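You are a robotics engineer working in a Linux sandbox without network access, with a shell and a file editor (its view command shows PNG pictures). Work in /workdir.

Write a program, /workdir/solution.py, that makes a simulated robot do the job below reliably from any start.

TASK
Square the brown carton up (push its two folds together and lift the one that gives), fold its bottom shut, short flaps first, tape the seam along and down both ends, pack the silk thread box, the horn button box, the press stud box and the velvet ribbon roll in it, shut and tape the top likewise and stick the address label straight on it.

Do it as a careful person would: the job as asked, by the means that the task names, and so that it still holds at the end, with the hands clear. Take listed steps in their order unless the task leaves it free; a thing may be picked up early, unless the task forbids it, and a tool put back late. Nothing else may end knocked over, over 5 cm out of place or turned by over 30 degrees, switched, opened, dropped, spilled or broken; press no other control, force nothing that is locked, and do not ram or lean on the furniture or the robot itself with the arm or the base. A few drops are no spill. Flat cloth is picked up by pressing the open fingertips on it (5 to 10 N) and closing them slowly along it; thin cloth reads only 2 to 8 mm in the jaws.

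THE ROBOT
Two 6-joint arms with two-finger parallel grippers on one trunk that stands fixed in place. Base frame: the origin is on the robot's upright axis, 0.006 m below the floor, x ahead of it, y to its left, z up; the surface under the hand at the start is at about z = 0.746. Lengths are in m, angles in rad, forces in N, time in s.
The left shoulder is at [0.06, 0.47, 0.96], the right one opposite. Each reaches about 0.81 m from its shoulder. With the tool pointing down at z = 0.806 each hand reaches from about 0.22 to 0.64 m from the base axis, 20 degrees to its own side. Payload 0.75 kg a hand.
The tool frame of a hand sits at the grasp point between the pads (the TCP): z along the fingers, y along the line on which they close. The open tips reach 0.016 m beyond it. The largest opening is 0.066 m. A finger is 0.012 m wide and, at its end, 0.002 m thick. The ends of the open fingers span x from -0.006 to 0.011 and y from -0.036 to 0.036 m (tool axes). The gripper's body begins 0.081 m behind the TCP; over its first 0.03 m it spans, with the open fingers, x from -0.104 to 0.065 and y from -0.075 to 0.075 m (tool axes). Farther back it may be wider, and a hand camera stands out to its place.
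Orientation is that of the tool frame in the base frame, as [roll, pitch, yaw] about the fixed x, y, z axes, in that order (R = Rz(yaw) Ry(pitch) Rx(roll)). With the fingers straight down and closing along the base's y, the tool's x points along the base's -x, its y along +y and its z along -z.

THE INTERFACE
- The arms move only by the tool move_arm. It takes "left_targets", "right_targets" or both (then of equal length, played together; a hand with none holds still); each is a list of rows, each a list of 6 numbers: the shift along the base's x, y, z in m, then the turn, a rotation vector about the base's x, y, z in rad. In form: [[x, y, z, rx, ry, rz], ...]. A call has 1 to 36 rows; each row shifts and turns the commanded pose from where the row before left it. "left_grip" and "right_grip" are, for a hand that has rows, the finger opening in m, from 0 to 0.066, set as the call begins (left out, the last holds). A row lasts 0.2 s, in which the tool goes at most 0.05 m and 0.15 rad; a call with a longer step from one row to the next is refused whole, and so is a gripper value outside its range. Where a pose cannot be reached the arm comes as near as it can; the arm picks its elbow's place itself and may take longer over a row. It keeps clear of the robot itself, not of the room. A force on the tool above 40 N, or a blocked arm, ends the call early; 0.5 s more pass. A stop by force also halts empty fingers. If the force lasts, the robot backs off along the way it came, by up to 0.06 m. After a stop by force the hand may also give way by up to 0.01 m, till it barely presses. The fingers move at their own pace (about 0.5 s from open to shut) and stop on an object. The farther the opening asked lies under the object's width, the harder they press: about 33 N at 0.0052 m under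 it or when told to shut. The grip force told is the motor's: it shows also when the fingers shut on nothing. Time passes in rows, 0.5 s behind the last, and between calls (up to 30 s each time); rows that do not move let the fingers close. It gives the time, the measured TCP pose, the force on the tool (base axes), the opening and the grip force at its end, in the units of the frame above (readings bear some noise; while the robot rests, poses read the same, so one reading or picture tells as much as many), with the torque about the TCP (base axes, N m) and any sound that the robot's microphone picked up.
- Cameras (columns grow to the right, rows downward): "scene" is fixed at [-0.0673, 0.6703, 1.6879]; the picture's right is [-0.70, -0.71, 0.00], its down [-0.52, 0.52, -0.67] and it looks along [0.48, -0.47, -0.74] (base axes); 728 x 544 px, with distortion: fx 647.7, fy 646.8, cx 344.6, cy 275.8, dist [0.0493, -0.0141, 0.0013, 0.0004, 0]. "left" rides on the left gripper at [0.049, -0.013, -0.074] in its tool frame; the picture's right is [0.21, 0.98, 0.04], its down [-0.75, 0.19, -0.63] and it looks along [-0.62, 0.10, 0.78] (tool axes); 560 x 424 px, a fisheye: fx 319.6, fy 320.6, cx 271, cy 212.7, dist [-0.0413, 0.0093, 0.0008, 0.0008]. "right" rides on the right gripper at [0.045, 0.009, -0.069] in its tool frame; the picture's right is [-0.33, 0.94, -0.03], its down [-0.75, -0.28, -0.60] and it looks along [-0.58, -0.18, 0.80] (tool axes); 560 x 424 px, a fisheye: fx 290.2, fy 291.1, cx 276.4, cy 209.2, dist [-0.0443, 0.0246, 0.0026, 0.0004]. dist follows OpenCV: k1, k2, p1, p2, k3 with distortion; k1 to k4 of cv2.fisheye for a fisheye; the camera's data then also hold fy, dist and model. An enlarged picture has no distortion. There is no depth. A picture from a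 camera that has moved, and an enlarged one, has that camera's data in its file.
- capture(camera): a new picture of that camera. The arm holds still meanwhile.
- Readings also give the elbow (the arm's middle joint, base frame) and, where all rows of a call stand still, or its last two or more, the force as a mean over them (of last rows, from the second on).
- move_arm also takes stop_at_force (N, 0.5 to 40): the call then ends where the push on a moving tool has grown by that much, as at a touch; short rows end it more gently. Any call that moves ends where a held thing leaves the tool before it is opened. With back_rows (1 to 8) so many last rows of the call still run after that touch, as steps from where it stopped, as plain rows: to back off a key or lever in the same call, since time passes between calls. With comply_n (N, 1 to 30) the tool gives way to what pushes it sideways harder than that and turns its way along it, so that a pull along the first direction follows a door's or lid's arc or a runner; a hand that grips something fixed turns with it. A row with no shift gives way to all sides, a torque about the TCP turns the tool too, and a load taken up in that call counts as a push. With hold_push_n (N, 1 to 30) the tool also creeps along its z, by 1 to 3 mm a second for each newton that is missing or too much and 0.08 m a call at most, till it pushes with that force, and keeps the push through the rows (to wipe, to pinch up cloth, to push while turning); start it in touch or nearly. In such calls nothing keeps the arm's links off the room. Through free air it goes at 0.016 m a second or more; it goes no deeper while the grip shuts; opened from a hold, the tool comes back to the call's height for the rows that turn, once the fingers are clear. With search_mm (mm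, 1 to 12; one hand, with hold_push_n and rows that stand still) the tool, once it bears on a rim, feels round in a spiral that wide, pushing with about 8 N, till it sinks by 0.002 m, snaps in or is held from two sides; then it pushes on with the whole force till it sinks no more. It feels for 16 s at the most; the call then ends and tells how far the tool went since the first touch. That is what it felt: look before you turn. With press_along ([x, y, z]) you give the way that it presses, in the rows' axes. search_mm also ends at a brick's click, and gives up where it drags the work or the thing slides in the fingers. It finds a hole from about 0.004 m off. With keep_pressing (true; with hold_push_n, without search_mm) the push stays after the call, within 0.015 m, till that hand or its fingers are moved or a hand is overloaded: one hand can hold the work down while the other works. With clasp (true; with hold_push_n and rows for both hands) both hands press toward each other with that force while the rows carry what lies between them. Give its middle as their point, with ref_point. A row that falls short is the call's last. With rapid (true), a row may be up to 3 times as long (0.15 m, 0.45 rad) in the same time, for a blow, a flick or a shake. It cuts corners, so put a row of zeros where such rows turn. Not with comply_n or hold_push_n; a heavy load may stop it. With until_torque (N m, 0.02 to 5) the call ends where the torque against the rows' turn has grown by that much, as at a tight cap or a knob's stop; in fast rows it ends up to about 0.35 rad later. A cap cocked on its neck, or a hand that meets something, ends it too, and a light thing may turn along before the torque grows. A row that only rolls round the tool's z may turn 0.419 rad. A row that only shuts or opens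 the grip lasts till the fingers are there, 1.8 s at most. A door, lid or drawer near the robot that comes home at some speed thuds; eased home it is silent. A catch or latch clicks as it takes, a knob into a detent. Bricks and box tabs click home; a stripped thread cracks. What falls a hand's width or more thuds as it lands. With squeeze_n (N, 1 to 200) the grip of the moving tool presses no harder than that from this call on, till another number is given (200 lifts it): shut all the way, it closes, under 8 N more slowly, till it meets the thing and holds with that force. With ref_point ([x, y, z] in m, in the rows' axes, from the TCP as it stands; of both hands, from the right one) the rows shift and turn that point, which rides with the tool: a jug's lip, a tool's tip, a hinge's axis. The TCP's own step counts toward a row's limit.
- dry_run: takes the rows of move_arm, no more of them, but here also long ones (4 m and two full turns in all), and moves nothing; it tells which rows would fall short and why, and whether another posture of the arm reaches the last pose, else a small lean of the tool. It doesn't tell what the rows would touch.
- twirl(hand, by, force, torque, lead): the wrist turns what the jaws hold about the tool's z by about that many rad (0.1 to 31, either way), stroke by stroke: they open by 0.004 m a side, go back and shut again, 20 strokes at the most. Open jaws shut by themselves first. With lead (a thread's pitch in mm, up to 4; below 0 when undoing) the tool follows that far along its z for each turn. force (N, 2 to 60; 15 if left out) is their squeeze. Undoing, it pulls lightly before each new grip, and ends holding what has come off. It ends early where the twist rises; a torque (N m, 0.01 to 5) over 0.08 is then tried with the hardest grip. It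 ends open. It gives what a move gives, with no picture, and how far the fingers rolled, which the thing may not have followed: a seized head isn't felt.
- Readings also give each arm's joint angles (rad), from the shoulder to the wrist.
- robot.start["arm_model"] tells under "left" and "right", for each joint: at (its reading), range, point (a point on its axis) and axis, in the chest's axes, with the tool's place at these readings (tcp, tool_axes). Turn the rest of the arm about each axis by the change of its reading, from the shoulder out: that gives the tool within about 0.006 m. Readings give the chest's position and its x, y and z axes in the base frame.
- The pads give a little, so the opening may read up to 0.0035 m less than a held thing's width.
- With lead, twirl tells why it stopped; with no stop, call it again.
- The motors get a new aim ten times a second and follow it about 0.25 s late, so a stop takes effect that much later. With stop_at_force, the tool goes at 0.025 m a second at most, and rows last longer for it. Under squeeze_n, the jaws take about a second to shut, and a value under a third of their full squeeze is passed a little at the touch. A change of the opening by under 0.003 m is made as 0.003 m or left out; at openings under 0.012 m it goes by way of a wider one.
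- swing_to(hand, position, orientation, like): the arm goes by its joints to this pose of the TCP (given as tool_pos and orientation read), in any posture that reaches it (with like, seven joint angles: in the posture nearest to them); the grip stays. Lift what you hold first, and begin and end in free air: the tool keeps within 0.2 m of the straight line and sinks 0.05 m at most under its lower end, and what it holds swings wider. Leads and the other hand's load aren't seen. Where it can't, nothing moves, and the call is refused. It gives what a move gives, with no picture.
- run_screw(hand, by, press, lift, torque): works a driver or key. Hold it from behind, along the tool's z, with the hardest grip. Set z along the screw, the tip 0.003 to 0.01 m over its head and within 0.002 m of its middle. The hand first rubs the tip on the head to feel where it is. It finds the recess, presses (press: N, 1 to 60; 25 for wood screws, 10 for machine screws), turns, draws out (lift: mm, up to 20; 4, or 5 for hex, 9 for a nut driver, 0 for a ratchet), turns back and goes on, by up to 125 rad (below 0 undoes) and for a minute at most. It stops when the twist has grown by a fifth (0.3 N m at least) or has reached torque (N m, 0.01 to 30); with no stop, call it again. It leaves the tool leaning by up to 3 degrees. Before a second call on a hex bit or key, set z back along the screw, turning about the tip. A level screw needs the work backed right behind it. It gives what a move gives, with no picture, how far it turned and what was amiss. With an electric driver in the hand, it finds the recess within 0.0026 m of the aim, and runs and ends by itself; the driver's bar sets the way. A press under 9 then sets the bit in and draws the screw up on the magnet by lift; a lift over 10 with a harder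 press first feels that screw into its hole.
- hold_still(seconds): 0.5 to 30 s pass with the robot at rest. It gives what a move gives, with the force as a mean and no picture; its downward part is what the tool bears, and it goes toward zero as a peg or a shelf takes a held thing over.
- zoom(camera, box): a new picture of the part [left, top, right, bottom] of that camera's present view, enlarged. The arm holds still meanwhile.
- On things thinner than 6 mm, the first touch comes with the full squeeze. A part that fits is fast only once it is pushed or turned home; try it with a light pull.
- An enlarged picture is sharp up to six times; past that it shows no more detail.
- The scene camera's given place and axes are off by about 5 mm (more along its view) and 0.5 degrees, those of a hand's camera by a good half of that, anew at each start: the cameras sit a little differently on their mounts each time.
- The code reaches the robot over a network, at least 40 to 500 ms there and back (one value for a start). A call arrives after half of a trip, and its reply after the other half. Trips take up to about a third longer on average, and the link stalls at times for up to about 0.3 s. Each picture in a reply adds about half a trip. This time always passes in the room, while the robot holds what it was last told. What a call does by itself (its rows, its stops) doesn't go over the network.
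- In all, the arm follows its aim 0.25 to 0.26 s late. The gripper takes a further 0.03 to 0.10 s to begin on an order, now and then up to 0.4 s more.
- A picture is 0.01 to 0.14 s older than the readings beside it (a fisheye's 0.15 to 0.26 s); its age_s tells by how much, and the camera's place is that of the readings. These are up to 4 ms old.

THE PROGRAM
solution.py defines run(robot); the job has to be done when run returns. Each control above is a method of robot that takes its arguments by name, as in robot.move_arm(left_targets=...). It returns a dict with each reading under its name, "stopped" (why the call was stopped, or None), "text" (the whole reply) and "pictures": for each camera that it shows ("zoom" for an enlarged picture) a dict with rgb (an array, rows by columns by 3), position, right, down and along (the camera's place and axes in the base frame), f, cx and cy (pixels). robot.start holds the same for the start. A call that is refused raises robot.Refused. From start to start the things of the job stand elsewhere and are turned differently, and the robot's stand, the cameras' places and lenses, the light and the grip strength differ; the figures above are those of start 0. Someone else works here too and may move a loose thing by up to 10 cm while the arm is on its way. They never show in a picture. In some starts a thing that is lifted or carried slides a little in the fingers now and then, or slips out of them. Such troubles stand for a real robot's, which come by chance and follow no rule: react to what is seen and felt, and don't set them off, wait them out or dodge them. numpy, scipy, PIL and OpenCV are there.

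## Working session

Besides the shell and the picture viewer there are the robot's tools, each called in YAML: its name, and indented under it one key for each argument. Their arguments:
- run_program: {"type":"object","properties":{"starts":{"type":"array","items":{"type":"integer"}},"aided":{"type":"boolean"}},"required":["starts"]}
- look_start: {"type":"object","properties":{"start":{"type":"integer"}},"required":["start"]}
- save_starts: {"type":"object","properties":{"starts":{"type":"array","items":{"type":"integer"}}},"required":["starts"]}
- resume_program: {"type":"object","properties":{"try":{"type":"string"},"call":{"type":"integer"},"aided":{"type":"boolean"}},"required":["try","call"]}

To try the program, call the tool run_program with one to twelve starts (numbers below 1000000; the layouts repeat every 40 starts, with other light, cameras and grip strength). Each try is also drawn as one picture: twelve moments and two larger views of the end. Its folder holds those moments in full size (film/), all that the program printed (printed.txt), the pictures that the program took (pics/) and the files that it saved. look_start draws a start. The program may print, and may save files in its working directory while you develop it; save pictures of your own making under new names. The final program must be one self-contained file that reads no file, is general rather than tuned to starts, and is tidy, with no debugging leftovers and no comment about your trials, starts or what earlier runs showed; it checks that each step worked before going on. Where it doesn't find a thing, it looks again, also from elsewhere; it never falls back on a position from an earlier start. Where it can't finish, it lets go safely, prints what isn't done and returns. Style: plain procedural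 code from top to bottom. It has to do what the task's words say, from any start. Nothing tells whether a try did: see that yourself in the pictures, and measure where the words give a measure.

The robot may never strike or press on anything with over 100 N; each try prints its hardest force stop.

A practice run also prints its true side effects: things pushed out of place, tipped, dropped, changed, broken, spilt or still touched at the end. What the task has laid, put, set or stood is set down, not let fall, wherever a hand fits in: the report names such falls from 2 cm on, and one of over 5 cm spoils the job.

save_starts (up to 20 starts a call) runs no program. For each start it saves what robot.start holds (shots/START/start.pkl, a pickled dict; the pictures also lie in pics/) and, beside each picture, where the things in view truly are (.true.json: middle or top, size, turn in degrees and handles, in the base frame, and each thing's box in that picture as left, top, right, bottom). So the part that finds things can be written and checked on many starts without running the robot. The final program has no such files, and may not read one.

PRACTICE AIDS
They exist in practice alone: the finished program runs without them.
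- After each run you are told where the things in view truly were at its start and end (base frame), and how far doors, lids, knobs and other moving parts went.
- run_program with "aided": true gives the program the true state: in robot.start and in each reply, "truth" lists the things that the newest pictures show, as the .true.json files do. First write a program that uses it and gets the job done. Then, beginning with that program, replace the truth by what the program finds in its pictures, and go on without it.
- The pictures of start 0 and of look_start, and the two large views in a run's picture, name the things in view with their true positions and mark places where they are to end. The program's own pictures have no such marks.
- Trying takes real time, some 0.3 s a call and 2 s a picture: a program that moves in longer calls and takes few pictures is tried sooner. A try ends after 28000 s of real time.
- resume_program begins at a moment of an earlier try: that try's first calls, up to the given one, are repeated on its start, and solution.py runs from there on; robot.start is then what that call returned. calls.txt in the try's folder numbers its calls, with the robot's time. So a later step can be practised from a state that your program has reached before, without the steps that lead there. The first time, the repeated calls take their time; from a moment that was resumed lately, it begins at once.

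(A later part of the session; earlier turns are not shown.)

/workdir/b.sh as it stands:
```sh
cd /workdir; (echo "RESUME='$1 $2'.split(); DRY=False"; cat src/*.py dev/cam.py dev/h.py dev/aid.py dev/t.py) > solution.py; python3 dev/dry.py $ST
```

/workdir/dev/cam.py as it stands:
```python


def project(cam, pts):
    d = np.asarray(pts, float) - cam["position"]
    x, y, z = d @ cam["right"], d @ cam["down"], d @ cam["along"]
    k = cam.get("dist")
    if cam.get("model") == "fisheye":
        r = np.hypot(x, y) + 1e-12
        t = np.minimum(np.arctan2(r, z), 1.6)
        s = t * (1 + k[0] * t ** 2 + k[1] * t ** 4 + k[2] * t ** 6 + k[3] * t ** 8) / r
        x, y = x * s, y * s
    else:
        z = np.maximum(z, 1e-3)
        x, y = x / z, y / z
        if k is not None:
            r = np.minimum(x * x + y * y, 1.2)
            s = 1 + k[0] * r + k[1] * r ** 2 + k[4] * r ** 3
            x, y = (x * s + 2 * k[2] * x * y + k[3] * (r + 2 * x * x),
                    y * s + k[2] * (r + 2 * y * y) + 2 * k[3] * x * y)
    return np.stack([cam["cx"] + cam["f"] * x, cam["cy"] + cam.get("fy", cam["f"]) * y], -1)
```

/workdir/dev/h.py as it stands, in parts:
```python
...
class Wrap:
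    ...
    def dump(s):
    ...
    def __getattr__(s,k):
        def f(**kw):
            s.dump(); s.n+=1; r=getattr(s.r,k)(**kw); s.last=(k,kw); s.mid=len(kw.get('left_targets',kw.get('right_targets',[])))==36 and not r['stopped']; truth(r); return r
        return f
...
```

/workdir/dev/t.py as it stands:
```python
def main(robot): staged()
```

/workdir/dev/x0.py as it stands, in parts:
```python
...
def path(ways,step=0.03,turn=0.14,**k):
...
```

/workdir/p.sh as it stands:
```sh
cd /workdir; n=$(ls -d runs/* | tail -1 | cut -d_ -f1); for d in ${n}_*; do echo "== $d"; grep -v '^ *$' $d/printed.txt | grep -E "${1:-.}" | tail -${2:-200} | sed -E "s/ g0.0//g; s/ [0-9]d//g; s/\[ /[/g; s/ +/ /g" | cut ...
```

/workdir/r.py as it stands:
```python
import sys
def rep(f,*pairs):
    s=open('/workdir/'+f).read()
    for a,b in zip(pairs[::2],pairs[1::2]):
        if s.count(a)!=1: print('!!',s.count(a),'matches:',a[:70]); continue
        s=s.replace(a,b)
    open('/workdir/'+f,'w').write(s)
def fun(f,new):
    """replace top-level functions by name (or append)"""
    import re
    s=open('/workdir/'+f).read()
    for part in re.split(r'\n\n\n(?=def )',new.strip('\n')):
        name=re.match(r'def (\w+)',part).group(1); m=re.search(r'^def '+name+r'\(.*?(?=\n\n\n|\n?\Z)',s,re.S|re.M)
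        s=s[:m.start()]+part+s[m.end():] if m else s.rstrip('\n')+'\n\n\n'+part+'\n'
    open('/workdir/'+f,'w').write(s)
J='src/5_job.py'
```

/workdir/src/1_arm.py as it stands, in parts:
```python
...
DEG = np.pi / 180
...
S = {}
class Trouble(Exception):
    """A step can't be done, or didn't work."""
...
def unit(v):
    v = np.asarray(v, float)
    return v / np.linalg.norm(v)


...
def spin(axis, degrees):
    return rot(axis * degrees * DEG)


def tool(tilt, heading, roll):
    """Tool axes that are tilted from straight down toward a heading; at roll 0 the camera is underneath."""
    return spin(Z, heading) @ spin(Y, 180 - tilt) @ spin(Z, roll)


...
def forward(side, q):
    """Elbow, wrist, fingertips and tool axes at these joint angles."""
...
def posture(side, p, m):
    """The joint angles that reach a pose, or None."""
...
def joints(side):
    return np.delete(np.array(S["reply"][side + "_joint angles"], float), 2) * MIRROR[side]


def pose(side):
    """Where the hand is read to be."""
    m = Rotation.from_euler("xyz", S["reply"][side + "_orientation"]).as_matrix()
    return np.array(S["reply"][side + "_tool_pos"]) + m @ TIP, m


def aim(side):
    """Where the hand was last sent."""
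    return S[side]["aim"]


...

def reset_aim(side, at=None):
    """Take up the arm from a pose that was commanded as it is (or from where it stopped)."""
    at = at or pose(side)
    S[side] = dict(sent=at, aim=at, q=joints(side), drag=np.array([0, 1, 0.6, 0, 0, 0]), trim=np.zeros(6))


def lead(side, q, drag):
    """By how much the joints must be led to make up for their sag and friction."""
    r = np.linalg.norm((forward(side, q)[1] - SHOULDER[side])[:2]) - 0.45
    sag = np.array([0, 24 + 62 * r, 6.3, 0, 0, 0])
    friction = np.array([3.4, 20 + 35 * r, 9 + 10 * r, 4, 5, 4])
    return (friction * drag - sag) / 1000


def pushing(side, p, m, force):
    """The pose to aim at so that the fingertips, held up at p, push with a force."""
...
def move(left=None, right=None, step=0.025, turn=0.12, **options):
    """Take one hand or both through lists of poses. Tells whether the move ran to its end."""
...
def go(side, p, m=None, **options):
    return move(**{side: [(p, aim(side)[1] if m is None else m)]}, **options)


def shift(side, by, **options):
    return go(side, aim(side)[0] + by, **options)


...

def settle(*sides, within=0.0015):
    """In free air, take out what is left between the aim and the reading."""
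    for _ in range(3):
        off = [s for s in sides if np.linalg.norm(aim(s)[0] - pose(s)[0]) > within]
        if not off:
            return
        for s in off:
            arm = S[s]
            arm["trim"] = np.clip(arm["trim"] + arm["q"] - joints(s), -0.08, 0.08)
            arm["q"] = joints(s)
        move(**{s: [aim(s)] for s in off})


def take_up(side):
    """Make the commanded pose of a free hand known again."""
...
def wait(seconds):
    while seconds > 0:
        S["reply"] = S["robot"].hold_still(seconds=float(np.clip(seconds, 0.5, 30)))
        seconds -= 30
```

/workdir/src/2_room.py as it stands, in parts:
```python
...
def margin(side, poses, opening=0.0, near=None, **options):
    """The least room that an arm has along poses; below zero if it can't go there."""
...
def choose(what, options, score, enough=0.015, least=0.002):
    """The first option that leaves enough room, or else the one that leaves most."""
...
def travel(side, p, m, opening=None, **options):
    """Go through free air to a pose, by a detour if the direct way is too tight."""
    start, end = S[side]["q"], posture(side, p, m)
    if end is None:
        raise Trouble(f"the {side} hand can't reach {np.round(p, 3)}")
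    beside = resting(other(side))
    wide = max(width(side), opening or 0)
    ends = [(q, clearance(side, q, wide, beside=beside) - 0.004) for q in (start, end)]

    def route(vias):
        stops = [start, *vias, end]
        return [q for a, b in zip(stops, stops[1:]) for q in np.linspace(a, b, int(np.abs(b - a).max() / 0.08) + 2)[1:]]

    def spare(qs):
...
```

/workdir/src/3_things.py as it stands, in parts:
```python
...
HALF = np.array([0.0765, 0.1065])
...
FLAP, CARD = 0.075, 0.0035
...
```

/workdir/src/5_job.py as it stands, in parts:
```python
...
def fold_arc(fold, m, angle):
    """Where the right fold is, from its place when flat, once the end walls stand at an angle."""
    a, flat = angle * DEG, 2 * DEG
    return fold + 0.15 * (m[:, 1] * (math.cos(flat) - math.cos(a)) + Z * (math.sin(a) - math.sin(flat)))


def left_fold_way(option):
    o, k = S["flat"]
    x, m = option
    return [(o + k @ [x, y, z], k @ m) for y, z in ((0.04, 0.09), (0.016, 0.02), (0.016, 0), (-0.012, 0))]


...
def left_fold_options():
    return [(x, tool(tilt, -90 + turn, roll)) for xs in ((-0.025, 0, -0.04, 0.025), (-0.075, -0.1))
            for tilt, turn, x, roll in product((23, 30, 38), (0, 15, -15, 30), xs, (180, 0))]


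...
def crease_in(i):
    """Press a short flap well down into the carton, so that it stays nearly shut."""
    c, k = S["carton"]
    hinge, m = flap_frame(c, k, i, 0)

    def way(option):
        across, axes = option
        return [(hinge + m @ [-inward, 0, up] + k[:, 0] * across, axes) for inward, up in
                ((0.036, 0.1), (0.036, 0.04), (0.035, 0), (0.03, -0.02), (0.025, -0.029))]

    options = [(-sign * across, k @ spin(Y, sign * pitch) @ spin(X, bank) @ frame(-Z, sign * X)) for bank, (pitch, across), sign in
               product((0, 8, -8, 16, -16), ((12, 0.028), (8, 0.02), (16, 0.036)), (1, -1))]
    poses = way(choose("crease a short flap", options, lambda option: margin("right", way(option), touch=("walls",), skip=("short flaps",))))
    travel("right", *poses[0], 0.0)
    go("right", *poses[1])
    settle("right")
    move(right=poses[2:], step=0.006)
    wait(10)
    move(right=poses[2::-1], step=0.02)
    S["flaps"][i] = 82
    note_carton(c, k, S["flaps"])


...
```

```bash
cd /workdir && sh p.sh . 150 | tail -n +12
```

```text
42 R[437 -171 952] e[1 -1 -4] F[-5 -4 0] | W87.1 c[308,-179,869] y-50 t90 LB=44 RB=48 
43 R[437 -169 957] e[1 0 2] F[8 6 1] | W87.1 c[308,-178,869] y-50 t90 LB=44 RB=44 
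44 R[437 -169 958] e[0 1 2] F[4 3 1] 
45 R[441 -176 891] e[-2 2 5] F[0 2 6] | W87.3 c[315,-182,870] y-51 t90 LB=44 RB=131 
47 R[434 -169 1016] e[-2 1 1] F[1 0 -4] | W87.4 c[316,-183,869] y-52 t90 LB=44 RB=77 
 carton off [ 3. -10. 0.] -2 up 1.0 [-2. 44. -2. 77.] 
49 R[358 -67 1017] e[0 -1 2] F[-6 -8 -5] 
50 R[356 -66 958] e[-2 0 2] F[1 2 4] | W87.4 c[316,-183,869] y-52 t90 LB=46 RB=77 
51 R[358 -67 955] e[1 -1 -1] F[-2 0 4] | W87.4 c[317,-184,869] y-52 t90 LB=49 RB=77 
52 R[353 -58 890] e[2 -1 4] F[2 0 8] | W87.5 c[316,-182,871] y-52 t90 LB=135 RB=77 
54 R[358 -67 1017] e[1 -2 2] F[1 0 -4] | W87.4 c[312,-175,869] y-52 t90 LB=82 RB=77 
 carton off [2. 9. 0.] 0 up 1.0 [-2. 82. -1. 77.] 
56 R[292 -196 1021] e[0 0 0] F[6 5 3] 
57 L[458 -65 1021] e[1 0 0] F[-10 10 -3] 
58 L[454 -64 963] e[-3 1 -10] F[5 -4 3] R[293 -197 972] e[1 -2 -1] F[1 0 3] 
59 L[458 -64 974] e[1 1 2] F[-6 5 -3] R[292 -195 971] e[0 0 -2] F[-2 0 2] 
60 L[458 -64 974] e[1 1 2] F[2 -1 3] R[291 -194 973] e[-1 1 1] F[6 3 -1] 
61 L[456 -66 973] e[0 -1 1] F[-2 2 1] R[292 -194 973] e[0 1 1] F[4 3 0] 
62 L[468 -76 974] e[0 0 0] F[-2 6 0] R[338 -145 937] e[0 0 0] F[-3 -2 -2] stopped in row 15 (right hand): the force on the tool passed its limit at 41 N (the readings are from after the stop); the com
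64 L[446 -82 1035] e[38 21 18] F[10 8 -5] R[337 -155 1030] e[-4 2 14] F[-12 -6 -6] | W90.5 c[332,-167,938] y-52 t93 BB=18 BT=6 FB=12 FT=-4 LB=83 RB=79 
65 R[303 -416 1019] e[3 4 19] F[6 2 2] | W89.6 c[308,-180,869] y-58 t90 BB=4 BT=6 FT=-4 LB=82 RB=77 
66 L[295 416 1017] e[-5 -4 17] F[6 -2 2] | W89.6 c[308,-180,869] y-58 t90 BB=4 BT=6 FT=-3 LB=82 RB=77 
 carton off [-7. -6. 0.] -6 up 1.0 [4. 82. 1. 77.] 
STAGE tape1 at 67
68 R[400 -492 866] e[2 3 17] F[1 1 3] g50.0 
70 R[402 -494 826] e[2 2 17] F[1 -1 2] g50.0 
71 R[396 -495 817] e[-5 0 8] F[1 -2 3] g50.0 
72 R[395 -495 817] e[-5 0 8] F[1 -2 2] g50.0 
73 R[395 -495 817] e[-5 0 8] F[1 -1 2] g50.0 
74 R[405 -492 775] e[4 3 16] F[-1 1 2] g50.0 
75 R[405 -492 774] e[4 3 15] F[0 1 2] g22.0 
76 R[397 -493 797] e[-4 2 8] F[1 1 -7] g21.6 
77 R[399 -489 899] e[-1 6 10] F[1 1 -10] g21.6 
79 R[490 -290 1079] e[3 6 10] F[0 0 -1] g21.6 
 gun slip [-2 -2 -1] roller [ 20 -162 -9] off [12 -2 11] H 
81 L[343 -99 1016] e[-4 -2 20] F[-7 14 -4] g65.9 
82 L[344 -97 1017] e[-2 -1 21] F[8 -17 4] g65.9 
83 L[347 -96 1018] e[1 1 22] F[7 -17 5] g65.9 
84 L[346 -96 1017] e[0 0 21] F[3 -6 -1] g65.9 
85 L[346 -94 935] e[0 3 20] F[2 -2 4] g65.9 
86 L[348 -96 915] e[2 0 0] F[0 -2 12] g65.9 | W89.0 c[310,-179,869] y-58 t90 BB=5 BT=7 FT=-3 LB=103 RB=77 
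87 R[458 -275 1054] e[3 4 7] F[8 3 -3] g21.6 | W88.9 c[309,-179,869] y-58 t90 BB=5 BT=7 FT=-3 LB=103 RB=77 
88 R[459 -282 1050] e[4 -4 2] F[7 3 -4] g21.6 | W88.8 c[309,-179,869] y-58 t90 BB=5 BT=7 FT=-3 LB=103 RB=77 
89 R[457 -281 1048] e[2 -3 0] F[8 4 -3] g21.6 
90 R[456 -281 1047] e[1 -3 0] F[7 4 -2] g21.6 
91 R[449 -266 1049] e[2 -1 1] F[6 2 -3] g21.6 
92 R[447 -263 1049] e[3 -2 2] F[7 3 -3] g21.6 | W88.7 c[309,-179,869] y-58 t90 BB=5 BT=7 FT=-3 LB=103 RB=77 
93 R[446 -260 1049] e[4 -3 1] F[7 1 -5] g21.6 | W88.4 c[309,-178,869] y-58 t90 BB=5 BT=7 FT=-3 LB=103 RB=77 
94 R[445 -258 1049] e[5 -4 2] F[7 0 -4] g21.6 | W88.5 c[309,-178,869] y-58 t90 BB=5 BT=7 FT=-3 LB=103 RB=77 
95 R[443 -256 1050] e[5 -5 3] F[7 0 -5] g21.6 
96 R[442 -253 1051] e[6 -5 3] F[7 0 -7] g21.6 
97 R[440 -250 1052] e[6 -6 4] F[9 0 -4] g22.0 
98 R[436 -247 1052] e[5 -6 4] F[9 0 -6] g22.0 
99 R[436 -243 1078] e[6 -5 3] F[4 -2 -10] g22.3 
100 R[441 -247 1119] e[3 4 6] F[7 4 -1] g21.6 | W88.5 c[308,-178,869] y-58 t90 BB=5 BT=7 FT=-3 LB=103 RB=77 
101 R[404 -190 1099] e[4 2 10] F[-3 -6 -7] g21.6 | W88.4 c[309,-178,869] y-58 t90 BB=6 BT=7 FT=-3 LB=103 RB=93 
102 L[345 -96 980] e[-2 0 -11] F[-4 8 -4] g65.9 | W88.0 c[308,-177,869] y-58 t90 BB=6 BT=7 FT=-3 LB=82 RB=93 
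103 L[344 -96 977] e[0 0 -3] F[0 0 2] g65.9 
104 L[410 -95 987] e[0 -3 36] F[-5 4 17] | W88.0 c[324,-167,870] y-58 t92 BB=24 BT=19 FT=-3 LB=82 RB=92 
105 L[405 -91 933] e[-5 1 -19] F[1 -3 4] | W87.9 c[345,-119,869] y-75 t91 BB=81 BT=19 FT=-3 LB=89 RB=92 
106 L[412 -92 945] e[3 0 -7] F[-1 1 -2] | W87.5 c[348,-117,869] y-77 t90 BB=72 BT=19 FT=-3 LB=88 RB=92 
107 L[412 -91 949] e[2 1 -2] F[10 -11 0] | W87.8 c[347,-117,869] y-77 t90 BB=69 BT=19 FT=-3 LB=88 RB=93 
108 L[412 -92 920] e[2 0 5] F[3 -1 11] | W87.8 c[353,-116,869] y-77 t90 BB=90 BT=19 FT=-3 LB=90 RB=92 
109 L[413 -92 920] e[3 0 5] F[3 -1 12] | W87.7 c[353,-116,869] y-77 t90 BB=90 BT=19 FT=-3 LB=91 RB=92 
111 R[285 3 1094] e[7 1 12] F[1 -12 -6] g21.6 | W87.6 c[353,-116,869] y-77 t90 BB=90 BT=19 FB=-3 FT=-3 LB=90 RB=90 
112 R[241 76 1051] e[9 1 24] F[-2 2 9] g25.6 | W87.5 c[354,-116,869] y-77 t90 BB=90 BT=19 FB=-11 FT=-3 LB=90 RB=90 
113 R[234 71 1026] e[1 -4 -1] F[2 -6 6] g28.4 | W87.5 c[354,-116,869] y-77 t90 BB=90 BT=19 FB=-14 FT=-3 LB=90 RB=90 
114 R[235 74 1027] e[2 -1 0] F[3 -20 2] g28.4 | W87.5 c[354,-116,869] y-77 t90 BB=90 BT=19 FB=-15 FT=-3 LB=90 RB=90 
115 R[234 75 1026] e[2 0 -1] F[1 8 0] g28.4 
116 R[235 65 1032] e[-9 7 5] F[-5 14 2] g26.3 | W87.4 c[354,-116,869] y-76 t90 BB=90 BT=19 FB=-13 FT=-3 LB=90 RB=90 
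117 R[235 63 1034] e[-10 8 7] F[-6 13 2] g25.6 | W87.5 c[354,-116,869] y-76 t90 BB=90 BT=19 FB=-12 FT=-3 LB=90 RB=90 
118 R[236 61 1036] e[-12 9 10] F[-6 13 3] g25.2 
119 R[236 59 1038] e[-13 11 11] F[-7 14 3] g24.5 | W87.5 c[354,-116,869] y-76 t90 BB=90 BT=19 FB=-11 FT=-3 LB=90 RB=90 
120 R[238 54 1043] e[-14 9 16] F[-8 13 4] g23.0 | W87.7 c[355,-116,869] y-76 t90 BB=90 BT=19 FB=-10 FT=-3 LB=90 RB=90 
121 R[239 52 1044] e[-15 11 17] F[-8 14 6] g23.0 | W87.8 c[356,-116,869] y-76 t90 BB=90 BT=19 FB=-10 FT=-3 LB=90 RB=90 
122 R[240 50 1045] e[-16 12 18] F[-9 15 6] g22.7 | W87.9 c[357,-116,869] y-76 t90 BB=90 BT=19 FB=-9 FT=-3 LB=90 RB=90 
123 R[242 46 1046] e[-16 12 19] F[-8 16 8] g22.7 | W89.1 c[359,-119,869] y-76 t91 BB=90 BT=19 FB=-8 FT=-3 LB=90 RB=90 
124 R[244 44 1046] e[-16 13 20] F[-9 15 7] g22.7 | W89.8 c[359,-120,869] y-76 t91 BB=90 BT=19 FB=-7 FT=-3 LB=90 RB=90 
125 R[249 39 1045] e[-14 11 19] F[-8 15 6] g22.7 | W91.9 c[361,-125,869] y-76 t91 BB=90 BT=19 FB=-4 FT=-3 LB=90 RB=90 
126 R[250 39 1036] e[-14 13 37] F[-10 9 22] g23.0 | W92.4 c[367,-125,868] y-76 t91 BB=90 BT=19 FB=-4 FT=-3 LB=90 RB=90 
127 R[278 0 1064] e[-8 9 32] F[-6 8 11] g22.7 | W92.4 c[369,-125,868] y-76 t91 BB=90 BT=19 FB=8 FT=-3 LB=90 RB=90 
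128 R[289 -22 1076] e[-12 11 33] F[-8 9 12] g22.3 | W92.4 c[369,-125,868] y-76 t91 BB=90 BT=19 FB=9 FT=-3 LB=90 RB=90 
129 R[300 -39 1083] e[-12 12 36] F[-10 9 14] g22.0 | W92.4 c[369,-125,868] y-76 t91 BB=90 BT=19 FB=12 FT=-3 LB=90 RB=90 
130 R[453 -267 1162] e[4 1 4] F[-4 -2 -6] g21.6 | W92.1 c[361,-128,869] y-76 t91 BB=90 BT=19 FT=-3 LB=90 RB=90 
131 L[413 -89 980] e[3 3 -10] F[0 1 -5] | W92.2 c[355,-129,869] y-76 t90 BB=53 BT=19 FT=-3 LB=89 RB=86 
132 L[413 -89 977] e[0 0 -3] F[0 0 2] 
133 R[401 -494 871] e[0 1 12] F[2 1 1] g22.0 
134 R[402 -494 805] e[1 1 16] F[0 -1 0] g22.0 
135 R[397 -493 799] e[-4 3 10] F[1 -1 -1] g21.6 
136 R[396 -493 798] e[-4 3 9] F[1 -1 0] g21.6 
137 R[396 -493 797] e[-4 2 8] F[-1 1 0] g21.6 
138 R[404 -493 776] e[4 2 17] F[-8 2 12] g22.0 
139 R[405 -494 777] e[5 1 18] F[1 0 0] g49.7 
140 R[405 -492 861] e[5 4 12] F[0 1 -7] g49.7 
STAGE turn at 140
 carton off [64. -3. 0.] -18 up 1.0 [53. 89. -1. 86.] 
144 L[397 18 833] e[-1 0 0] F[-7 5 3] | W92.2 c[355,-129,869] y-76 t90 BB=53 BT=8 LB=89 RB=86 
146 R[466 -232 848] e[5 2 16] F[-8 -2 2] g59.8 
147 R[462 -234 836] e[1 1 4] F[-3 0 3] g59.8 
148 R[461 -234 831] e[0 0 -1] F[-4 -2 3] g59.8 
149 L[405 -2 839] e[5 5 0] F[-3 12 -2] R[454 -215 831] e[5 -11 -4] F[7 -8 -2] g59.8 | W92.3 c[357,-127,870] y-78 t90 BB=53 BT=8 LB=89 RB=85 
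150 L[377 -30 935] e[0 1 -3] F[9 -6 -4] R[443 -222 942] e[4 3 10] F[-7 -1 2] g59.8 | W92.4 c[355,-141,869] y-81 t90 BB=52 BT=8 LB=89 RB=85 
152 L[349 -81 916] e[0 0 0] F[2 -2 3] R[463 -232 850] e[0 0 0] F[-1 -1 -2] g59.8 stopped in row 18 (left hand): the force on the tool passed its limit at 40 N (the readings are from after the stop); t
153 L[322 -65 912] e[11 -19 79] F[5 -4 30] R[487 -264 848] e[6 2 16] F[-12 -1 1] g59.8 | W92.3 c[301,-142,877] y-85 t88 BB=51 BT=8 FT=17 LB=108 RB=85 
STAGE splay at 153
 carton off [0. 29. 83.] -33 up 0.993 [51. 108. -1. 85.] | W92.3 c[302,-142,877] y-85 t88 BB=51 BT=8 FT=17 LB=108 RB=85 
 TIGHT fold the long flaps: 7 (2s)
 TIGHT move the left hand: -0 (1s)
155 R[359 -72 1046] e[4 2 16] F[1 1 3] | W92.3 c[301,-142,878] y-85 t88 BB=51 BT=5 FT=17 LB=108 RB=85 
156 L[391 -71 1046] e[0 0 15] F[1 -1 3] | W92.4 c[308,-134,869] y-96 t90 BB=50 BT=5 FT=4 LB=89 RB=85 
157 L[390 -73 959] e[-1 -2 18] F[2 0 5] R[359 -71 957] e[4 3 15] F[0 0 2] | W92.4 c[312,-134,872] y-96 t91 BB=58 BT=5 FT=4 LB=89 RB=86 
158 L[389 -72 943] e[-2 -1 1] F[1 -1 4] R[355 -74 943] e[0 0 1] F[1 1 4] | W92.4 c[317,-134,876] y-97 t93 BB=73 BT=5 FT=4 LB=89 RB=88 
159 L[391 -71 939] e[1 0 -2] F[-8 6 3] | W92.4 c[317,-130,878] y-98 t94 BB=75 BT=5 FT=4 LB=89 RB=88 
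160 L[392 -71 941] e[1 0 -1] F[5 -6 2] | W92.4 c[317,-129,878] y-98 t94 BB=75 BT=5 FT=4 LB=89 RB=88 
161 L[501 -62 929] e[0 0 9] F[2 -1 4] R[248 -83 931] e[3 0 11] F[0 1 4] | W92.1 c[249,-120,866] y-86 t80 BB=53 BT=8 FT=7 LB=89 RB=86 
163 L[482 -64 1034] e[1 -1 13] F[-1 1 -3] R[270 -80 1034] e[5 2 13] F[0 1 -5] | W92.1 c[264,-119,869] y-85 t90 BB=52 BT=8 FT=7 LB=89 RB=86 
164 L[302 420 1014] e[2 0 14] F[7 -2 1] 
STAGE silk at 164
 carton off [-36. 26. -10.] 0 up 1.0 [52. 89. -1. 86.] 
166 L[345 145 844] e[2 -2 14] F[-4 7 1] g65.9 
 silk thread box off [0. 0. 0.] tilt 0 
168 L[344 145 805] e[1 -2 15] F[1 -1 3] g65.9 
169 L[343 147 792] e[0 0 2] F[2 -2 3] g65.9 
170 L[342 147 789] e[-1 0 -1] F[1 -1 4] g65.9 
171 L[341 147 763] e[-2 0 3] F[2 -1 3] g65.9 
172 L[341 148 761] e[-2 1 1] F[1 -1 4] g46.8 
173 L[343 145 812] e[0 -2 2] F[0 0 -6] g46.8 
t call last):
 File "solution.py", line 1187, in run
 File "solution.py", line 1321, in main
 File "solution.py", line 1285, in staged
 File "solution.py", line 1104, in job
 File "solution.py", line 993, in pack
 File "solution.py", line 986, in fetch
 File "solution.py", line 566, in set_down
 File "solution.py", line 1314, in choose
 File "solution.py", line 1289, in choose
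 File "solution.py", line 350, in choose
<run_path>.Trouble: there is no room to set the silk thread box down
END 173 457
```

```bash
cd /workdir && sh p.sh . 400 | sed -n '11,43p' | cut -c1-170; grep -n '^62 ' runs/061_start9/printed.txt | cut -c1-400; ls runs/061_start9/pics runs/061_start9/film | head -40; sed -n '60,64p' runs/061_start9/calls.txt | cut -c1-300
```

```text
7 L[414 45 760] e[-2 0 -3] F[1 -1 -2] R[395 -349 762] e[0 -1 -1] F[5 1 -5] 
8 L[416 44 763] e[0 -1 0] F[-1 1 -4] 
9 L[420 43 747] e[4 -2 12] F[-7 7 12] R[399 -349 743] e[4 0 8] F[-10 -5 22] 
10 L[419 44 747] e[3 -1 3] F[6 -6 -4] R[395 -350 747] e[0 -1 1] F[6 2 -6] 
11 L[425 26 747] e[22 23 4] F[-8 30 15] R[401 -336 746] e[10 -19 1] F[-1 -24 8] | W2.0 c[456,-81,745] y-94 t0 
12 L[421 28 747] e[11 8 4] F[6 2 0] R[398 -323 802] e[3 -9 -1] F[-2 -9 -4] | W24.1 c[451,-80,745] y-94 t0 
13 L[419 31 747] e[6 4 4] F[8 -3 0] R[401 -260 872] e[2 -2 2] F[-1 -4 -4] | W60.7 c[448,-79,746] y-94 t0 
14 L[417 82 829] e[-1 3 -4] F[7 -6 -4] | W42.1 c[440,-26,801] y-97 t21 
15 R[414 -81 841] e[5 -9 -2] F[-5 -14 2] | W135.0 c[465,-5,814] y-92 t41 LB=4 
17 R[400 -262 878] e[0 0 0] F[8 3 -1] | W89.9 c[450,-32,745] y-90 t0 
18 R[398 -280 937] e[0 1 -1] F[0 1 -4] 
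19 L[299 420 1001] e[-1 0 1] F[7 -2 0] 
STAGE stand at 19
 lying off [1. 47. 0.] 
21 R[301 -31 908] e[-1 1 -1] F[0 1 3] g40.0 
22 R[344 -31 897] e[-1 0 2] F[-2 -6 2] g40.0 
23 R[346 -25 905] e[1 7 9] F[-2 -2 10] g5.8 | W92.1 c[451,-32,745] y-90 t0 BB=-6 
24 R[454 -111 1003] e[0 0 -1] F[-11 -10 -8] g2.5 | W87.7 c[316,-190,907] y-50 t89 
25 R[454 -110 974] e[0 0 1] F[13 12 4] g2.5 | W87.6 c[316,-189,880] y-50 t90 
26 R[454 -111 974] e[0 0 1] F[2 3 -3] g30.2 | W87.5 c[308,-179,869] y-50 t90 
27 R[454 -110 1018] e[0 0 0] F[-9 -10 -5] g30.2 
STAGE fold1 at 27
 carton off [-7. 35. 0.] 2 up 1.0 [-1. 1. 0. 0.] 
 TIGHT fold the short flaps: 14 (2s)
29 R[454 -234 1023] e[0 1 2] F[-11 -5 -5] 
30 L[283 -29 1022] e[-1 1 0] F[-3 10 -3] 
31 L[282 -29 969] e[-1 0 0] F[1 -2 4] R[456 -235 967] e[2 -1 -2] F[7 3 1] 
32 R[452 -234 971] e[-2 1 2] F[10 4 0] 
33 R[453 -235 967] e[-1 -1 -2] F[8 4 2] 
34 R[455 -234 972] e[1 0 3] F[-12 -5 -3] 
35 L[334 -93 930] e[1 -3 10] F[0 -5 8] R[402 -169 925] e[-2 5 5] F[2 2 6] | W87.3 c[308,-179,869] y-50 t90 LB=81 RB=78 
37 L[316 -71 1015] e[-2 1 -2] F[-5 14 -6] R[418 -192 1022] e[-1 0 5] F[-8 -5 -5] | W87.1 c[308,-179,869] y-50 t90 LB=44 RB=42 
38 L[300 418 1000] e[0 -2 0] F[7 -2 3] 
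64:62 L[468 -76 974] e[0 0 0] 0d F[-2 6 0] g0.0 R[ 338 -145 937] e[0 0 0] 0d F[-3 -2 -2] g0.0 stopped in row 15 (right hand): the force on the tool passed its limit at 41 N (the readings are from after the stop); the commanded pose is now the measured one  | W90.2 c[349,-156,869] y-55 t91 BB=14 BT=15 FB=9 FT=-4 LB=82 RB=78 
runs/061_start9/film:
00_0s.png
01_29s.png
02_64s.png
03_81s.png
04_106s.png
05_136s.png
06_170s.png
07_215s.png
08_269s.png
09_316s.png
10_382s.png
11_457s.png

runs/061_start9/pics:
000_left.json
000_left.png
000_right.json
000_right.png
000_scene.json
000_scene.png
028_scene.json
028_scene.png
038_scene.json
038_scene.png
053_scene.json
053_scene.png
064_scene.json
064_scene.png
072_scene.json
072_scene.png
087_scene.json
087_scene.png
089_right.json
089_right.png
102_right.json
102_right.png
170_scene.json
170_scene.png
185_scene.json
60 173.4 s move_arm
61 174.2 s move_arm
62 177.8 s move_arm
63 188.4 s hold_still
64 192.7 s move_arm
```

```bash
cd /workdir && for r in runs/039* runs/040* runs/041* runs/042* runs/043*; do echo == $r; grep -v '^ *$' $r/printed.txt | grep -E 'BB=|FB=' | head -9 | sed -E "s/ g0.0//g; s/ [0-9]d//g; s/\[ /[/g; s/ +/ /g" | cut -c1-170; done
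```

```text
== runs/039_start9
== runs/040_start9
== runs/041_start9
89 L[333 -106 968] e[-5 -1 -2] F[-8 12 0] R[492 -145 971] e[5 -4 1] F[12 1 1] | W90.4 c[334,-109,869] y-103 t90 BB=4 FB=5 LB=53 RB=62 
90 L[332 -112 967] e[-19 -5 -1] F[-17 18 0] R[488 -153 975] e[13 -14 7] F[20 -3 3] | W89.9 c[336,-110,869] y-106 t89 BB=4 FB=4 LB=53 RB=62 
91 L[332 -118 964] e[-32 -10 1] F[-24 23 3] R[485 -160 975] e[22 -22 13] F[27 -6 7] | W89.6 c[338,-111,869] y-109 t89 BB=5 FB=4 FT=3 LB=53 RB=62 
93 L[336 -122 964] e[0 0 0] F[3 -6 5] R[488 -169 975] e[0 0 0] F[-4 -3 -2] stopped in row 3 (left hand): the force on the tool passed its limit at 40 N (the readings are 
96 L[336 -110 971] e[-15 -4 4] F[-1 -9 -1] R[489 -152 979] e[14 -12 11] F[1 -8 -1] | W89.5 c[339,-101,877] y-109 t91 BB=5 FB=4 LB=53 RB=62 
== runs/042_start9
== runs/043_start9
113 L[339 -126 979] e[-8 -1 0] F[-10 14 0] R[481 -141 980] e[5 -5 2] F[14 3 1] | W91.3 c[337,-123,869] y-99 t90 BB=11 FB=8 LB=82 RB=83 
114 L[348 -130 977] e[-14 -4 5] F[-13 15 0] R[468 -142 976] e[6 -7 4] F[14 1 3] | W90.0 c[341,-124,869] y-99 t90 BB=23 FB=15 LB=83 RB=83 
115 L[354 -134 973] e[-18 -7 11] F[-14 14 5] R[463 -142 975] e[12 -7 13] F[18 1 6] | W89.9 c[340,-124,869] y-99 t90 BB=26 FB=26 LB=83 RB=84 
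116 L[365 -137 964] e[-14 -9 14] F[-10 7 4] R[450 -138 963] e[6 -4 13] F[10 1 5] | W89.9 c[340,-124,869] y-99 t90 BB=43 FB=42 LB=86 RB=86 
117 L[374 -135 950] e[-10 -8 14] F[-2 -5 10] R[443 -135 945] e[3 -2 8] F[3 0 8] | W89.8 c[340,-124,869] y-99 t90 BB=61 FB=61 LB=88 RB=88 
118 L[382 -132 933] e[-4 -4 14] F[0 -5 9] R[439 -132 926] e[1 0 7] F[2 -2 8] | W88.5 c[342,-120,869] y-99 t90 BB=82 FB=85 LB=90 RB=89 
121 L[331 -123 976] e[-1 0 -4] F[7 -14 1] R[491 -140 980] e[-1 -2 1] F[-9 -3 -2] | W87.8 c[342,-117,869] y-99 t90 BB=48 FB=52 LB=89 RB=88 
```

```bash
cd /workdir && cat > /tmp/e.py <<'E'
import sys; sys.path.insert(0,'/workdir')
from r import *
fun(J,'''def fold_arc(fold, m, angle, short=0.0):
    """Where the right fold is, from its place when flat, once the end walls stand at an angle."""
    a, flat, wall = angle * DEG, 2 * DEG, 0.15
    return (fold + wall * (m[:, 1] * math.cos(flat) - Z * math.sin(flat))
            + (wall - short) * (Z * math.sin(a) - m[:, 1] * math.cos(a)))


def square_up():
    """Push the two folds together, lift the right one and crease the walls beyond upright."""
    o, k = S["flat"]
    y = k[:, 1]
    option = choose("reach the left fold", left_fold_options(), left_fold_margin, 0.01)
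    (over_left, left_axes), _, (left, _), _ = left_fold_way(option)
    fold = o + k @ [max(option[0], -0.04), -0.366, 0.002]
    right = fold - y * 0.012 - Z * 0.002

    def on_fold(m, angle):
        """The right hand leans over its fold as that rises, and then bears down on it."""
        return (fold_arc(fold, k, angle, np.interp(angle, [55, 68], [0, 0.008])),
                spin(k[:, 0], np.interp(angle, [25, 60], [0, -30])) @ m)

    def right_way(m):
        return [(right + Z * 0.09, m), (right, m)] + [on_fold(m, a) for a in (30, 60, 100, 137)]

    right_axes = choose("reach the right fold", (k @ tool(tilt, 90 + turn, roll) for tilt, turn, roll in
                                                 product((25, 20, 30), (0, -15, 15, -30), (180, 0))),
                        lambda m: margin("right", right_way(m), touch=("board", "walls")), 0.01)
    travel("left", over_left, left_axes, 0.0)
    travel("right", right + Z * 0.09, right_axes, 0.0)
    move([(left + Z * 0.02, left_axes)], [(right + Z * 0.02, right_axes)])
    move([(left - Z * 0.008, left_axes)], [(right - Z * 0.008, right_axes)], step=0.006)
    left[2], right[2] = pose("left")[0][2], pose("right")[0][2]
    fold[2] = right[2] + 0.002
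    move([(left - Z * 0.003, left_axes)], [(right + Z * 0.002, right_axes)])
    stop = left - y * 0.012 - Z * 0.004
    line = unit((stop - fold) * [1, 1, 0])

    def level(side, p, m, force):
        return np.r_[pushing(side, p, m, force)[0][:2], p[2]], m

    def push(stages, step=0.006):
        move([level("left", stop, left_axes, -line * force) for _, force in stages],
             [level("right", *on_fold(right_axes, a), line * force) for a, force in stages], step=step)

    push([(2, force) for force in (0, 4, 8, 12, 16)], 0.004)
    push([(a, np.interp(a, [6, 12, 25], [16, 13, 8])) for a in (3, 4, 5, 6, 7, 9, 12, 15, 20, 25)])
    push([(a, np.interp(a, [25, 50], [8, 4])) for a in range(30, 67, 4)])
    wait(5)
    shift("left", y * 0.02, step=0.006)
    go("left", over_left + y * 0.05 + Z * 0.06)
    move(right=[on_fold(right_axes, a) for a in range(72, 138, 5)], step=0.007)
    wait(10)
    move(right=[(p + Z * 0.015, m) for p, m in (on_fold(right_axes, a) for a in (125, 110, 95, 85, 70, 60))], step=0.02)
    shift("right", Z * 0.06 - y * 0.02)
    return o + k @ [0, -HALF[1], HALF[0] + CARD / 2], k @ spin(Y, -90)
''')
rep(J,'''    move(right=poses[2:], step=0.006)
    wait(10)
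    move(right=poses[2::-1], step=0.02)
''','''    move(right=poses[2:], step=0.006)
    bear_down("right", 0.012)
    wait(12)
    move(right=poses[2::-1], step=0.02)
''')
fun('src/1_arm.py','''def reset_aim(side, at=None):
    """Take up the arm from a pose that was commanded as it is, or from where it stopped."""
    q, drag = joints(side), np.array([0, 1, 0.6, 0, 0, 0]) * bool(at)
    S[side] = dict(sent=at or forward(side, q + lead(side, q, drag))[2:], aim=at or pose(side), q=q, drag=drag,
                   trim=np.zeros(6), known=bool(at))


def bear_down(side, by, most=0.03):
    """Lower the aim till it lies this far under the hand. Tells whether something holds the hand up."""
    lowest = aim(side)[0][2] - most
    while (missing := by - (pose(side)[0] - aim(side)[0])[2]) > 0.002:
        if aim(side)[0][2] < lowest or not shift(side, -Z * missing, step=0.005):
            return False
    return True
''')
rep('src/1_arm.py','def settle(*sides, within=0.0015):','def settle(*sides, within=0.0025):','for _ in range(3):\n        off','for _ in range(2):\n        off')
rep('src/2_room.py','''    start, end = S[side]["q"], posture(side, p, m)
    if end is None:
        raise Trouble(f"the {side} hand can't reach {np.round(p, 3)}")
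    beside''','''    if not S[side]["known"]:
        take_up(side)
    start, end = S[side]["q"], posture(side, p, m)
    if end is None:
        raise Trouble(f"the {side} hand can't reach {np.round(p, 3)}")
    beside''')
rep('dev/h.py',"s.dump(); s.n+=1;","s.dump(); assert not S['reply'].get('stopped') or S.get('stops_ok'); s.n+=1;")
E
python3 /tmp/e.py; echo "def main(robot): staged(last='fold1')" > dev/t.py; ST=9 sh b.sh
cat > p.sh <<'E'
cd /workdir; n=$(ls -d runs/* | tail -1 | cut -d_ -f1); for d in ${n}_*; do echo "== $d"; grep -v '^ *$' $d/printed.txt | grep -v ' File ' | awk '!/^[0-9]+ [LR]\[/ || /\||heard|stopped|REACH/ || ENVIRON["A"]' | grep -E "${1:-.}" | tail -${2:-200} | sed -E "s/ g0.0//g; s/ [0-9]d//g; s/\[ +/[/g; s/ +/ /g; s/ \(the readings.*measured one//" | cut -c1-200; done
E
```

```text
END 56 152
```

run_program:
  starts: [9]
  aided: true

```text
start 9: the program ran to its end; ended at 68 s after 19 calls; force stops 0; side effects: none; picture: runs/062_start9/film.png
truly, at the start (base frame, m): brown carton middle [0.449, -0.078, 0.745], turned -93.0 degrees; silk thread box middle [0.343, 0.147, 0.76], turned -145.0 degrees; brown carton inside top [0.405, -0.076, 0.821], turned -93.0 degrees; horn button box middle [0.376, 0.245, 0.759], turned 87.0 degrees; press stud box middle [0.566, 0.259, 0.757], turned 161.0 degrees; velvet ribbon roll middle [0.427, 0.128, 0.757], turned 50.0 degrees; address label middle [0.535, 0.143, 0.818], turned -93.0 degrees; label feeder middle [0.561, 0.142, 0.78], turned -93.0 degrees; brown carton front bottom flap middle [0.361, -0.074, 0.745], turned to 0.0 degrees (shut 90.0, open 0.0); brown carton left bottom flap middle [0.366, -0.044, 0.751], turned to 0.0 degrees (shut 90.0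, open 0.0); brown carton back bottom flap middle [0.353, -0.223, 0.754], turned to 0.0 degrees (shut 90.0, open 0.0); brown carton left wall middle [0.451, -0.048, 0.751], turned to 2.0 degrees (shut 90.0, open 0.0); brown carton right bottom flap middle [0.356, -0.254, 0.747], turned to -0.0 degrees (shut 90.0, open 0.0); black project board middle [0.441, -0.153, 0.737], turned -93.0 degrees; brown carton back wall middle [0.442, -0.228, 0.754], turned to 178.0 degrees (shut 90.0, open 0.0); brown carton right wall middle [0.44, -0.258, 0.747], turned to 2.0 degrees (shut 90.0, open 0.0)
truly, at the end (base frame, m): brown carton middle [0.436, -0.011, 0.761], turned -97.0 degrees; silk thread box middle [0.343, 0.147, 0.76], turned -145.0 degrees; brown carton inside top [0.39, -0.017, 0.837], turned -97.0 degrees; horn button box middle [0.376, 0.245, 0.759], turned 87.0 degrees; press stud box middle [0.566, 0.259, 0.757], turned 161.0 degrees; velvet ribbon roll middle [0.427, 0.128, 0.757], turned 50.0 degrees; address label middle [0.535, 0.143, 0.818], turned -93.0 degrees; brown carton back wall middle [0.418, -0.157, 0.798], turned to 158.4 degrees (shut 90.0, open 0.0); brown carton right wall middle [0.414, -0.187, 0.761], turned to 21.6 degrees (shut 90.0, open 0.0); brown carton back bottom flap middle [0.33, -0.146, 0.798], turned to 0.0 degrees (shut 90.0, open 0.0); brown carton back top flap middle [0.506, -0.168, 0.798], turned to -0.0 degrees (shut 90.0, open 0.0); brown carton right bottom flap middle [0.33, -0.177, 0.761], turned to -0.2 degrees (shut 90.0, open 0.0); brown carton right top flap middle [0.499, -0.198, 0.761], turned to 0.0 degrees (shut 90.0, open 0.0); black project board middle [0.441, -0.153, 0.737], turned -93.0 degrees;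 red tape gun middle [0.434, -0.474, 0.772], turned 7.0 degrees; brown carton left wall middle [0.44, 0.02, 0.798], turned to 21.6 degrees (shut 90.0, open 0.0)
truly, parts that move: brown carton front bottom flap turns from 90 (shut) to 0 (open) degrees: 0 at the start, 0 to 1.3 on the way, 1.3 at the end; brown carton left bottom flap turns from 90 (shut) to 0 (open) degrees: 0 at the start, -0.1 to 0 on the way, -0.1 at the end; brown carton back bottom flap turns from 90 (shut) to 0 (open) degrees: 0 at the start, 0 to 0 on the way, 0 at the end; brown carton left wall turns from 90 (shut) to 0 (open) degrees: 2 at the start, 2 to 65.7 on the way, 21.6 at the end; brown carton right bottom flap turns from 90 (shut) to 0 (open) degrees: -0 at the start, -0.2 to -0 on the way, -0.2 at the end; brown carton back wall turns from 90 (shut) to 0 (open) degrees: 178 at the start, 114.3 to 178 on the way, 158.4 at the end; brown carton right wall turns from 90 (shut) to 0 (open) degrees: 2 at the start, 2 to 65.7 on the way, 21.6 at the end; brown carton left top flap turns from 90 (shut) to 0 (open) degrees: 0 at the start, 0 to 0 on the way, -0 at the end
```

```bash
cd /workdir && sh p.sh
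```

```text
== runs/062_start9
STAGE survey at 0
1 L[415 263 982] e[0 0 -1] F[0 0 2] g65.9 | W2.0 c[449,-78,745] y-93 t0 
STAGE room at 2
STAGE square at 2
8 L[425 27 747] e[20 19 4] F[-8 27 14] R[401 -336 744] e[9 -16 -2] F[3 -19 4] | W2.0 c[455,-81,745] y-95 t0 
9 L[422 28 747] e[12 8 5] F[9 0 1] R[399 -323 803] e[4 -8 -1] F[0 -9 -4] | W24.2 c[452,-80,745] y-95 t0 
10 L[418 32 747] e[6 5 4] F[7 -2 1] R[407 -246 883] e[8 -7 13] F[-9 -14 17] | W65.6 c[448,-79,746] y-95 t1 
12 L[416 48 747] e[3 1 4] F[8 -6 -2] | W60.1 c[446,-63,746] y-95 t0 
13 L[417 120 892] e[-2 1 -1] F[6 -7 -2] | W21.6 c[436,-11,761] y-97 t9 
STAGE stand at 18
 lying off [-22. -4. -42.] 
Traceback (most recent call last):
<run_path>.Trouble: there is no room to stand the carton up
END 19 68
```

```bash
cd /workdir && cat > /tmp/e.py <<'E'
import sys; sys.path.insert(0,'/workdir')
from r import *
rep(J,'def fold_arc(fold, m, angle, short=0.0):','def fold_shifts(angle):')
fun(J,'''def fold_shifts(angle):
    """How far the left and the right fold have moved once the carton is opened to an angle.
    Past the first lift the left fold rises too, so that the walls lean away from both hands."""
    front = np.interp(angle, [30, 66, 100, 135], [0, 14, 36, 67]) * DEG
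    end, up = angle * DEG - front, np.interp(angle, [30, 66], [0, 0.003])
    return (np.array([0, 0, 0.21 * math.sin(front) + up]),
            np.array([0, 0.36 - 0.21 * math.cos(front) - 0.15 * math.cos(end), 0.15 * math.sin(end) - 0.005 + up]))


def left_fold_way(option):
    o, k = S["flat"]
    x, m = option
    return [(o + k @ [x, y, z], k @ m) for y, z in ((0.04, 0.09), (0.016, 0.02), (0.016, 0), (-0.008, 0), (-0.004, 0.2))]


def square_up():
    """Push the two folds together, lift the right one and crease the walls beyond square."""
    o, k = S["flat"]
    y = k[:, 1]
    option = choose("reach the left fold", left_fold_options(), left_fold_margin, 0.01)
    (over_left, left_axes), _, (left, _), *_ = left_fold_way(option)
    right = o + k @ [max(option[0], -0.04), -0.378, 0]

    def right_way(m):
        return [(right + Z * 0.09, m), (right, m)] + [(right + y * 0.016 + k @ fold_shifts(a)[1], m) for a in (60, 137)]

    right_axes = choose("reach the right fold", (k @ tool(tilt, 90 + turn, roll) for tilt, turn, roll in
                                                 product((25, 20, 30), (0, -15, 15, -30), (180, 0))),
                        lambda m: margin("right", right_way(m), touch=("board", "walls")), 0.01)
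    travel("left", over_left, left_axes, 0.0)
    travel("right", right + Z * 0.09, right_axes, 0.0)
    move([(left + Z * 0.02, left_axes)], [(right + Z * 0.02, right_axes)])
    move([(left - Z * 0.008, left_axes)], [(right - Z * 0.008, right_axes)], step=0.006)
    left[2], right[2] = pose("left")[0][2] - 0.003, pose("right")[0][2] + 0.002
    move([(left, left_axes)], [(right, right_axes)])
    line = unit((left - right) * [1, 1, 0])

    def level(side, p, m, force):
        return np.r_[pushing(side, p, m, force)[0][:2], p[2]], m

    def push(angles, forces, step):
        stages = [(fold_shifts(a), force) for a, force in zip(angles, np.linspace(*forces, len(angles)))]
        move([level("left", left - y * 0.012 + k @ by[0], left_axes, -line * force) for by, force in stages],
             [level("right", right + y * 0.012 + k @ by[1], right_axes, line * force) for by, force in stages], step=step)

    push([2] * 5, (0, 16), 0.004)
    push((3, 4, 5, 6, 7, 9, 12), (17, 13), 0.006)
    push(range(15, 51, 5), (12, 4), 0.006)
    push(range(55, 101, 5), (4, 4), 0.012)
    push(range(102, 138, 5), (4, 4), 0.012)
    wait(10)
    push(range(130, 89, -8), (3, 0), 0.015)
    back = right + k @ [0, 0.105, 0.138]
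    move([(left - y * 0.01 + Z * 0.006, left_axes), (left + y * 0.005 + Z * 0.006, left_axes), (over_left, left_axes)],
         [(back, right_axes), (back - y * 0.02, right_axes), (back - y * 0.04 + Z * 0.05, right_axes)], step=0.01)
    return o + k @ [0, -HALF[1], HALF[0] + CARD / 2], k @ spin(Y, -90)
''')
E
python3 /tmp/e.py; ST=9 sh b.sh
```

```text
END 55 154
```

run_program:
  starts: [9]
  aided: true

```text
start 9: the program ran to its end; ended at 105 s after 33 calls; force stops 0; side effects: swap carton left bottom is still touched; swap carton right bottom is still touched; picture: runs/063_start9/film.png
truly, at the start (base frame, m): brown carton middle [0.449, -0.078, 0.745], turned -93.0 degrees; silk thread box middle [0.343, 0.147, 0.76], turned -145.0 degrees; brown carton inside top [0.405, -0.076, 0.821], turned -93.0 degrees; horn button box middle [0.376, 0.245, 0.759], turned 87.0 degrees; press stud box middle [0.566, 0.259, 0.757], turned 161.0 degrees; velvet ribbon roll middle [0.427, 0.128, 0.757], turned 50.0 degrees; address label middle [0.535, 0.143, 0.818], turned -93.0 degrees; label feeder middle [0.561, 0.142, 0.78], turned -93.0 degrees; brown carton front bottom flap middle [0.361, -0.074, 0.745], turned to 0.0 degrees (shut 90.0, open 0.0); brown carton left bottom flap middle [0.366, -0.044, 0.751], turned to 0.0 degrees (shut 90.0, open 0.0); brown carton back bottom flap middle [0.353, -0.223, 0.754], turned to 0.0 degrees (shut 90.0, open 0.0); brown carton left wall middle [0.451, -0.048, 0.751], turned to 2.0 degrees (shut 90.0, open 0.0); brown carton right bottom flap middle [0.356, -0.254, 0.747], turned to -0.0 degrees (shut 90.0, open 0.0); black project board middle [0.441, -0.153, 0.737], turned -93.0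 degrees; brown carton back wall middle [0.442, -0.228, 0.754], turned to 178.0 degrees (shut 90.0, open 0.0); brown carton right wall middle [0.44, -0.258, 0.747], turned to 2.0 degrees (shut 90.0, open 0.0)
truly, at the end (base frame, m): brown carton middle [0.329, -0.195, 0.869], turned -53.0 degrees; silk thread box middle [0.343, 0.147, 0.76], turned -145.0 degrees; brown carton inside top [0.39, -0.148, 0.914], turned -53.0 degrees; horn button box middle [0.376, 0.245, 0.759], turned 87.0 degrees; press stud box middle [0.566, 0.259, 0.757], turned 161.0 degrees; velvet ribbon roll middle [0.427, 0.128, 0.757], turned 50.0 degrees; address label middle [0.535, 0.143, 0.818], turned -93.0 degrees; brown carton left bottom flap middle [0.349, -0.097, 0.924], turned to 78.3 degrees (shut 90.0, open 0.0); brown carton right bottom flap middle [0.436, -0.206, 0.924], turned to 78.9 degrees (shut 90.0, open 0.0); brown carton left wall middle [0.328, -0.066, 0.869], turned to 87.1 degrees (shut 90.0, open 0.0); brown carton back bottom flap middle [0.457, -0.107, 0.958], turned to -2.3 degrees (shut 90.0, open 0.0); brown carton right wall middle [0.457, -0.236, 0.869], turned to 87.1 degrees (shut 90.0, open 0.0); brown carton front bottom flap middle [0.328, -0.196, 0.958], turned to -2.1 degrees (shut 90.0, open 0.0); brown carton back wall middle [0.456, -0.108, 0.869], turned to 92.9 degrees (shut 90.0, open 0.0); brown carton left top flap middle [0.328, -0.066, 0.785], turned to 0.0 degrees (shut 90.0, open 0.0); brown carton right top flap middle [0.457, -0.237, 0.785], turned to 0.0 degrees (shut 90.0, open 0.0)
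truly, parts that move: brown carton front bottom flap turns from 90 (shut) to 0 (open) degrees: 0 at the start, -2.3 to 0.6 on the way, -2.1 at the end; brown carton left bottom flap turns from 90 (shut) to 0 (open) degrees: 0 at the start, 0 to 78.3 on the way, 78.3 at the end; brown carton back bottom flap turns from 90 (shut) to 0 (open) degrees: 0 at the start, -10.7 to 0 on the way, -2.3 at the end; brown carton left wall turns from 90 (shut) to 0 (open) degrees: 2 at the start, 2 to 135 on the way, 87.1 at the end; brown carton right bottom flap turns from 90 (shut) to 0 (open) degrees: -0 at the start, -0 to 78.9 on the way, 78.9 at the end; brown carton back wall turns from 90 (shut) to 0 (open) degrees: 178 at the start, 45 to 178 on the way, 92.9 at the end; brown carton right wall turns from 90 (shut) to 0 (open) degrees: 2 at the start, 2 to 135 on the way, 87.1 at the end; brown carton left top flap turns from 90 (shut) to 0 (open) degrees: 0 at the start, 0 to 0 on the way, 0 at the end
```

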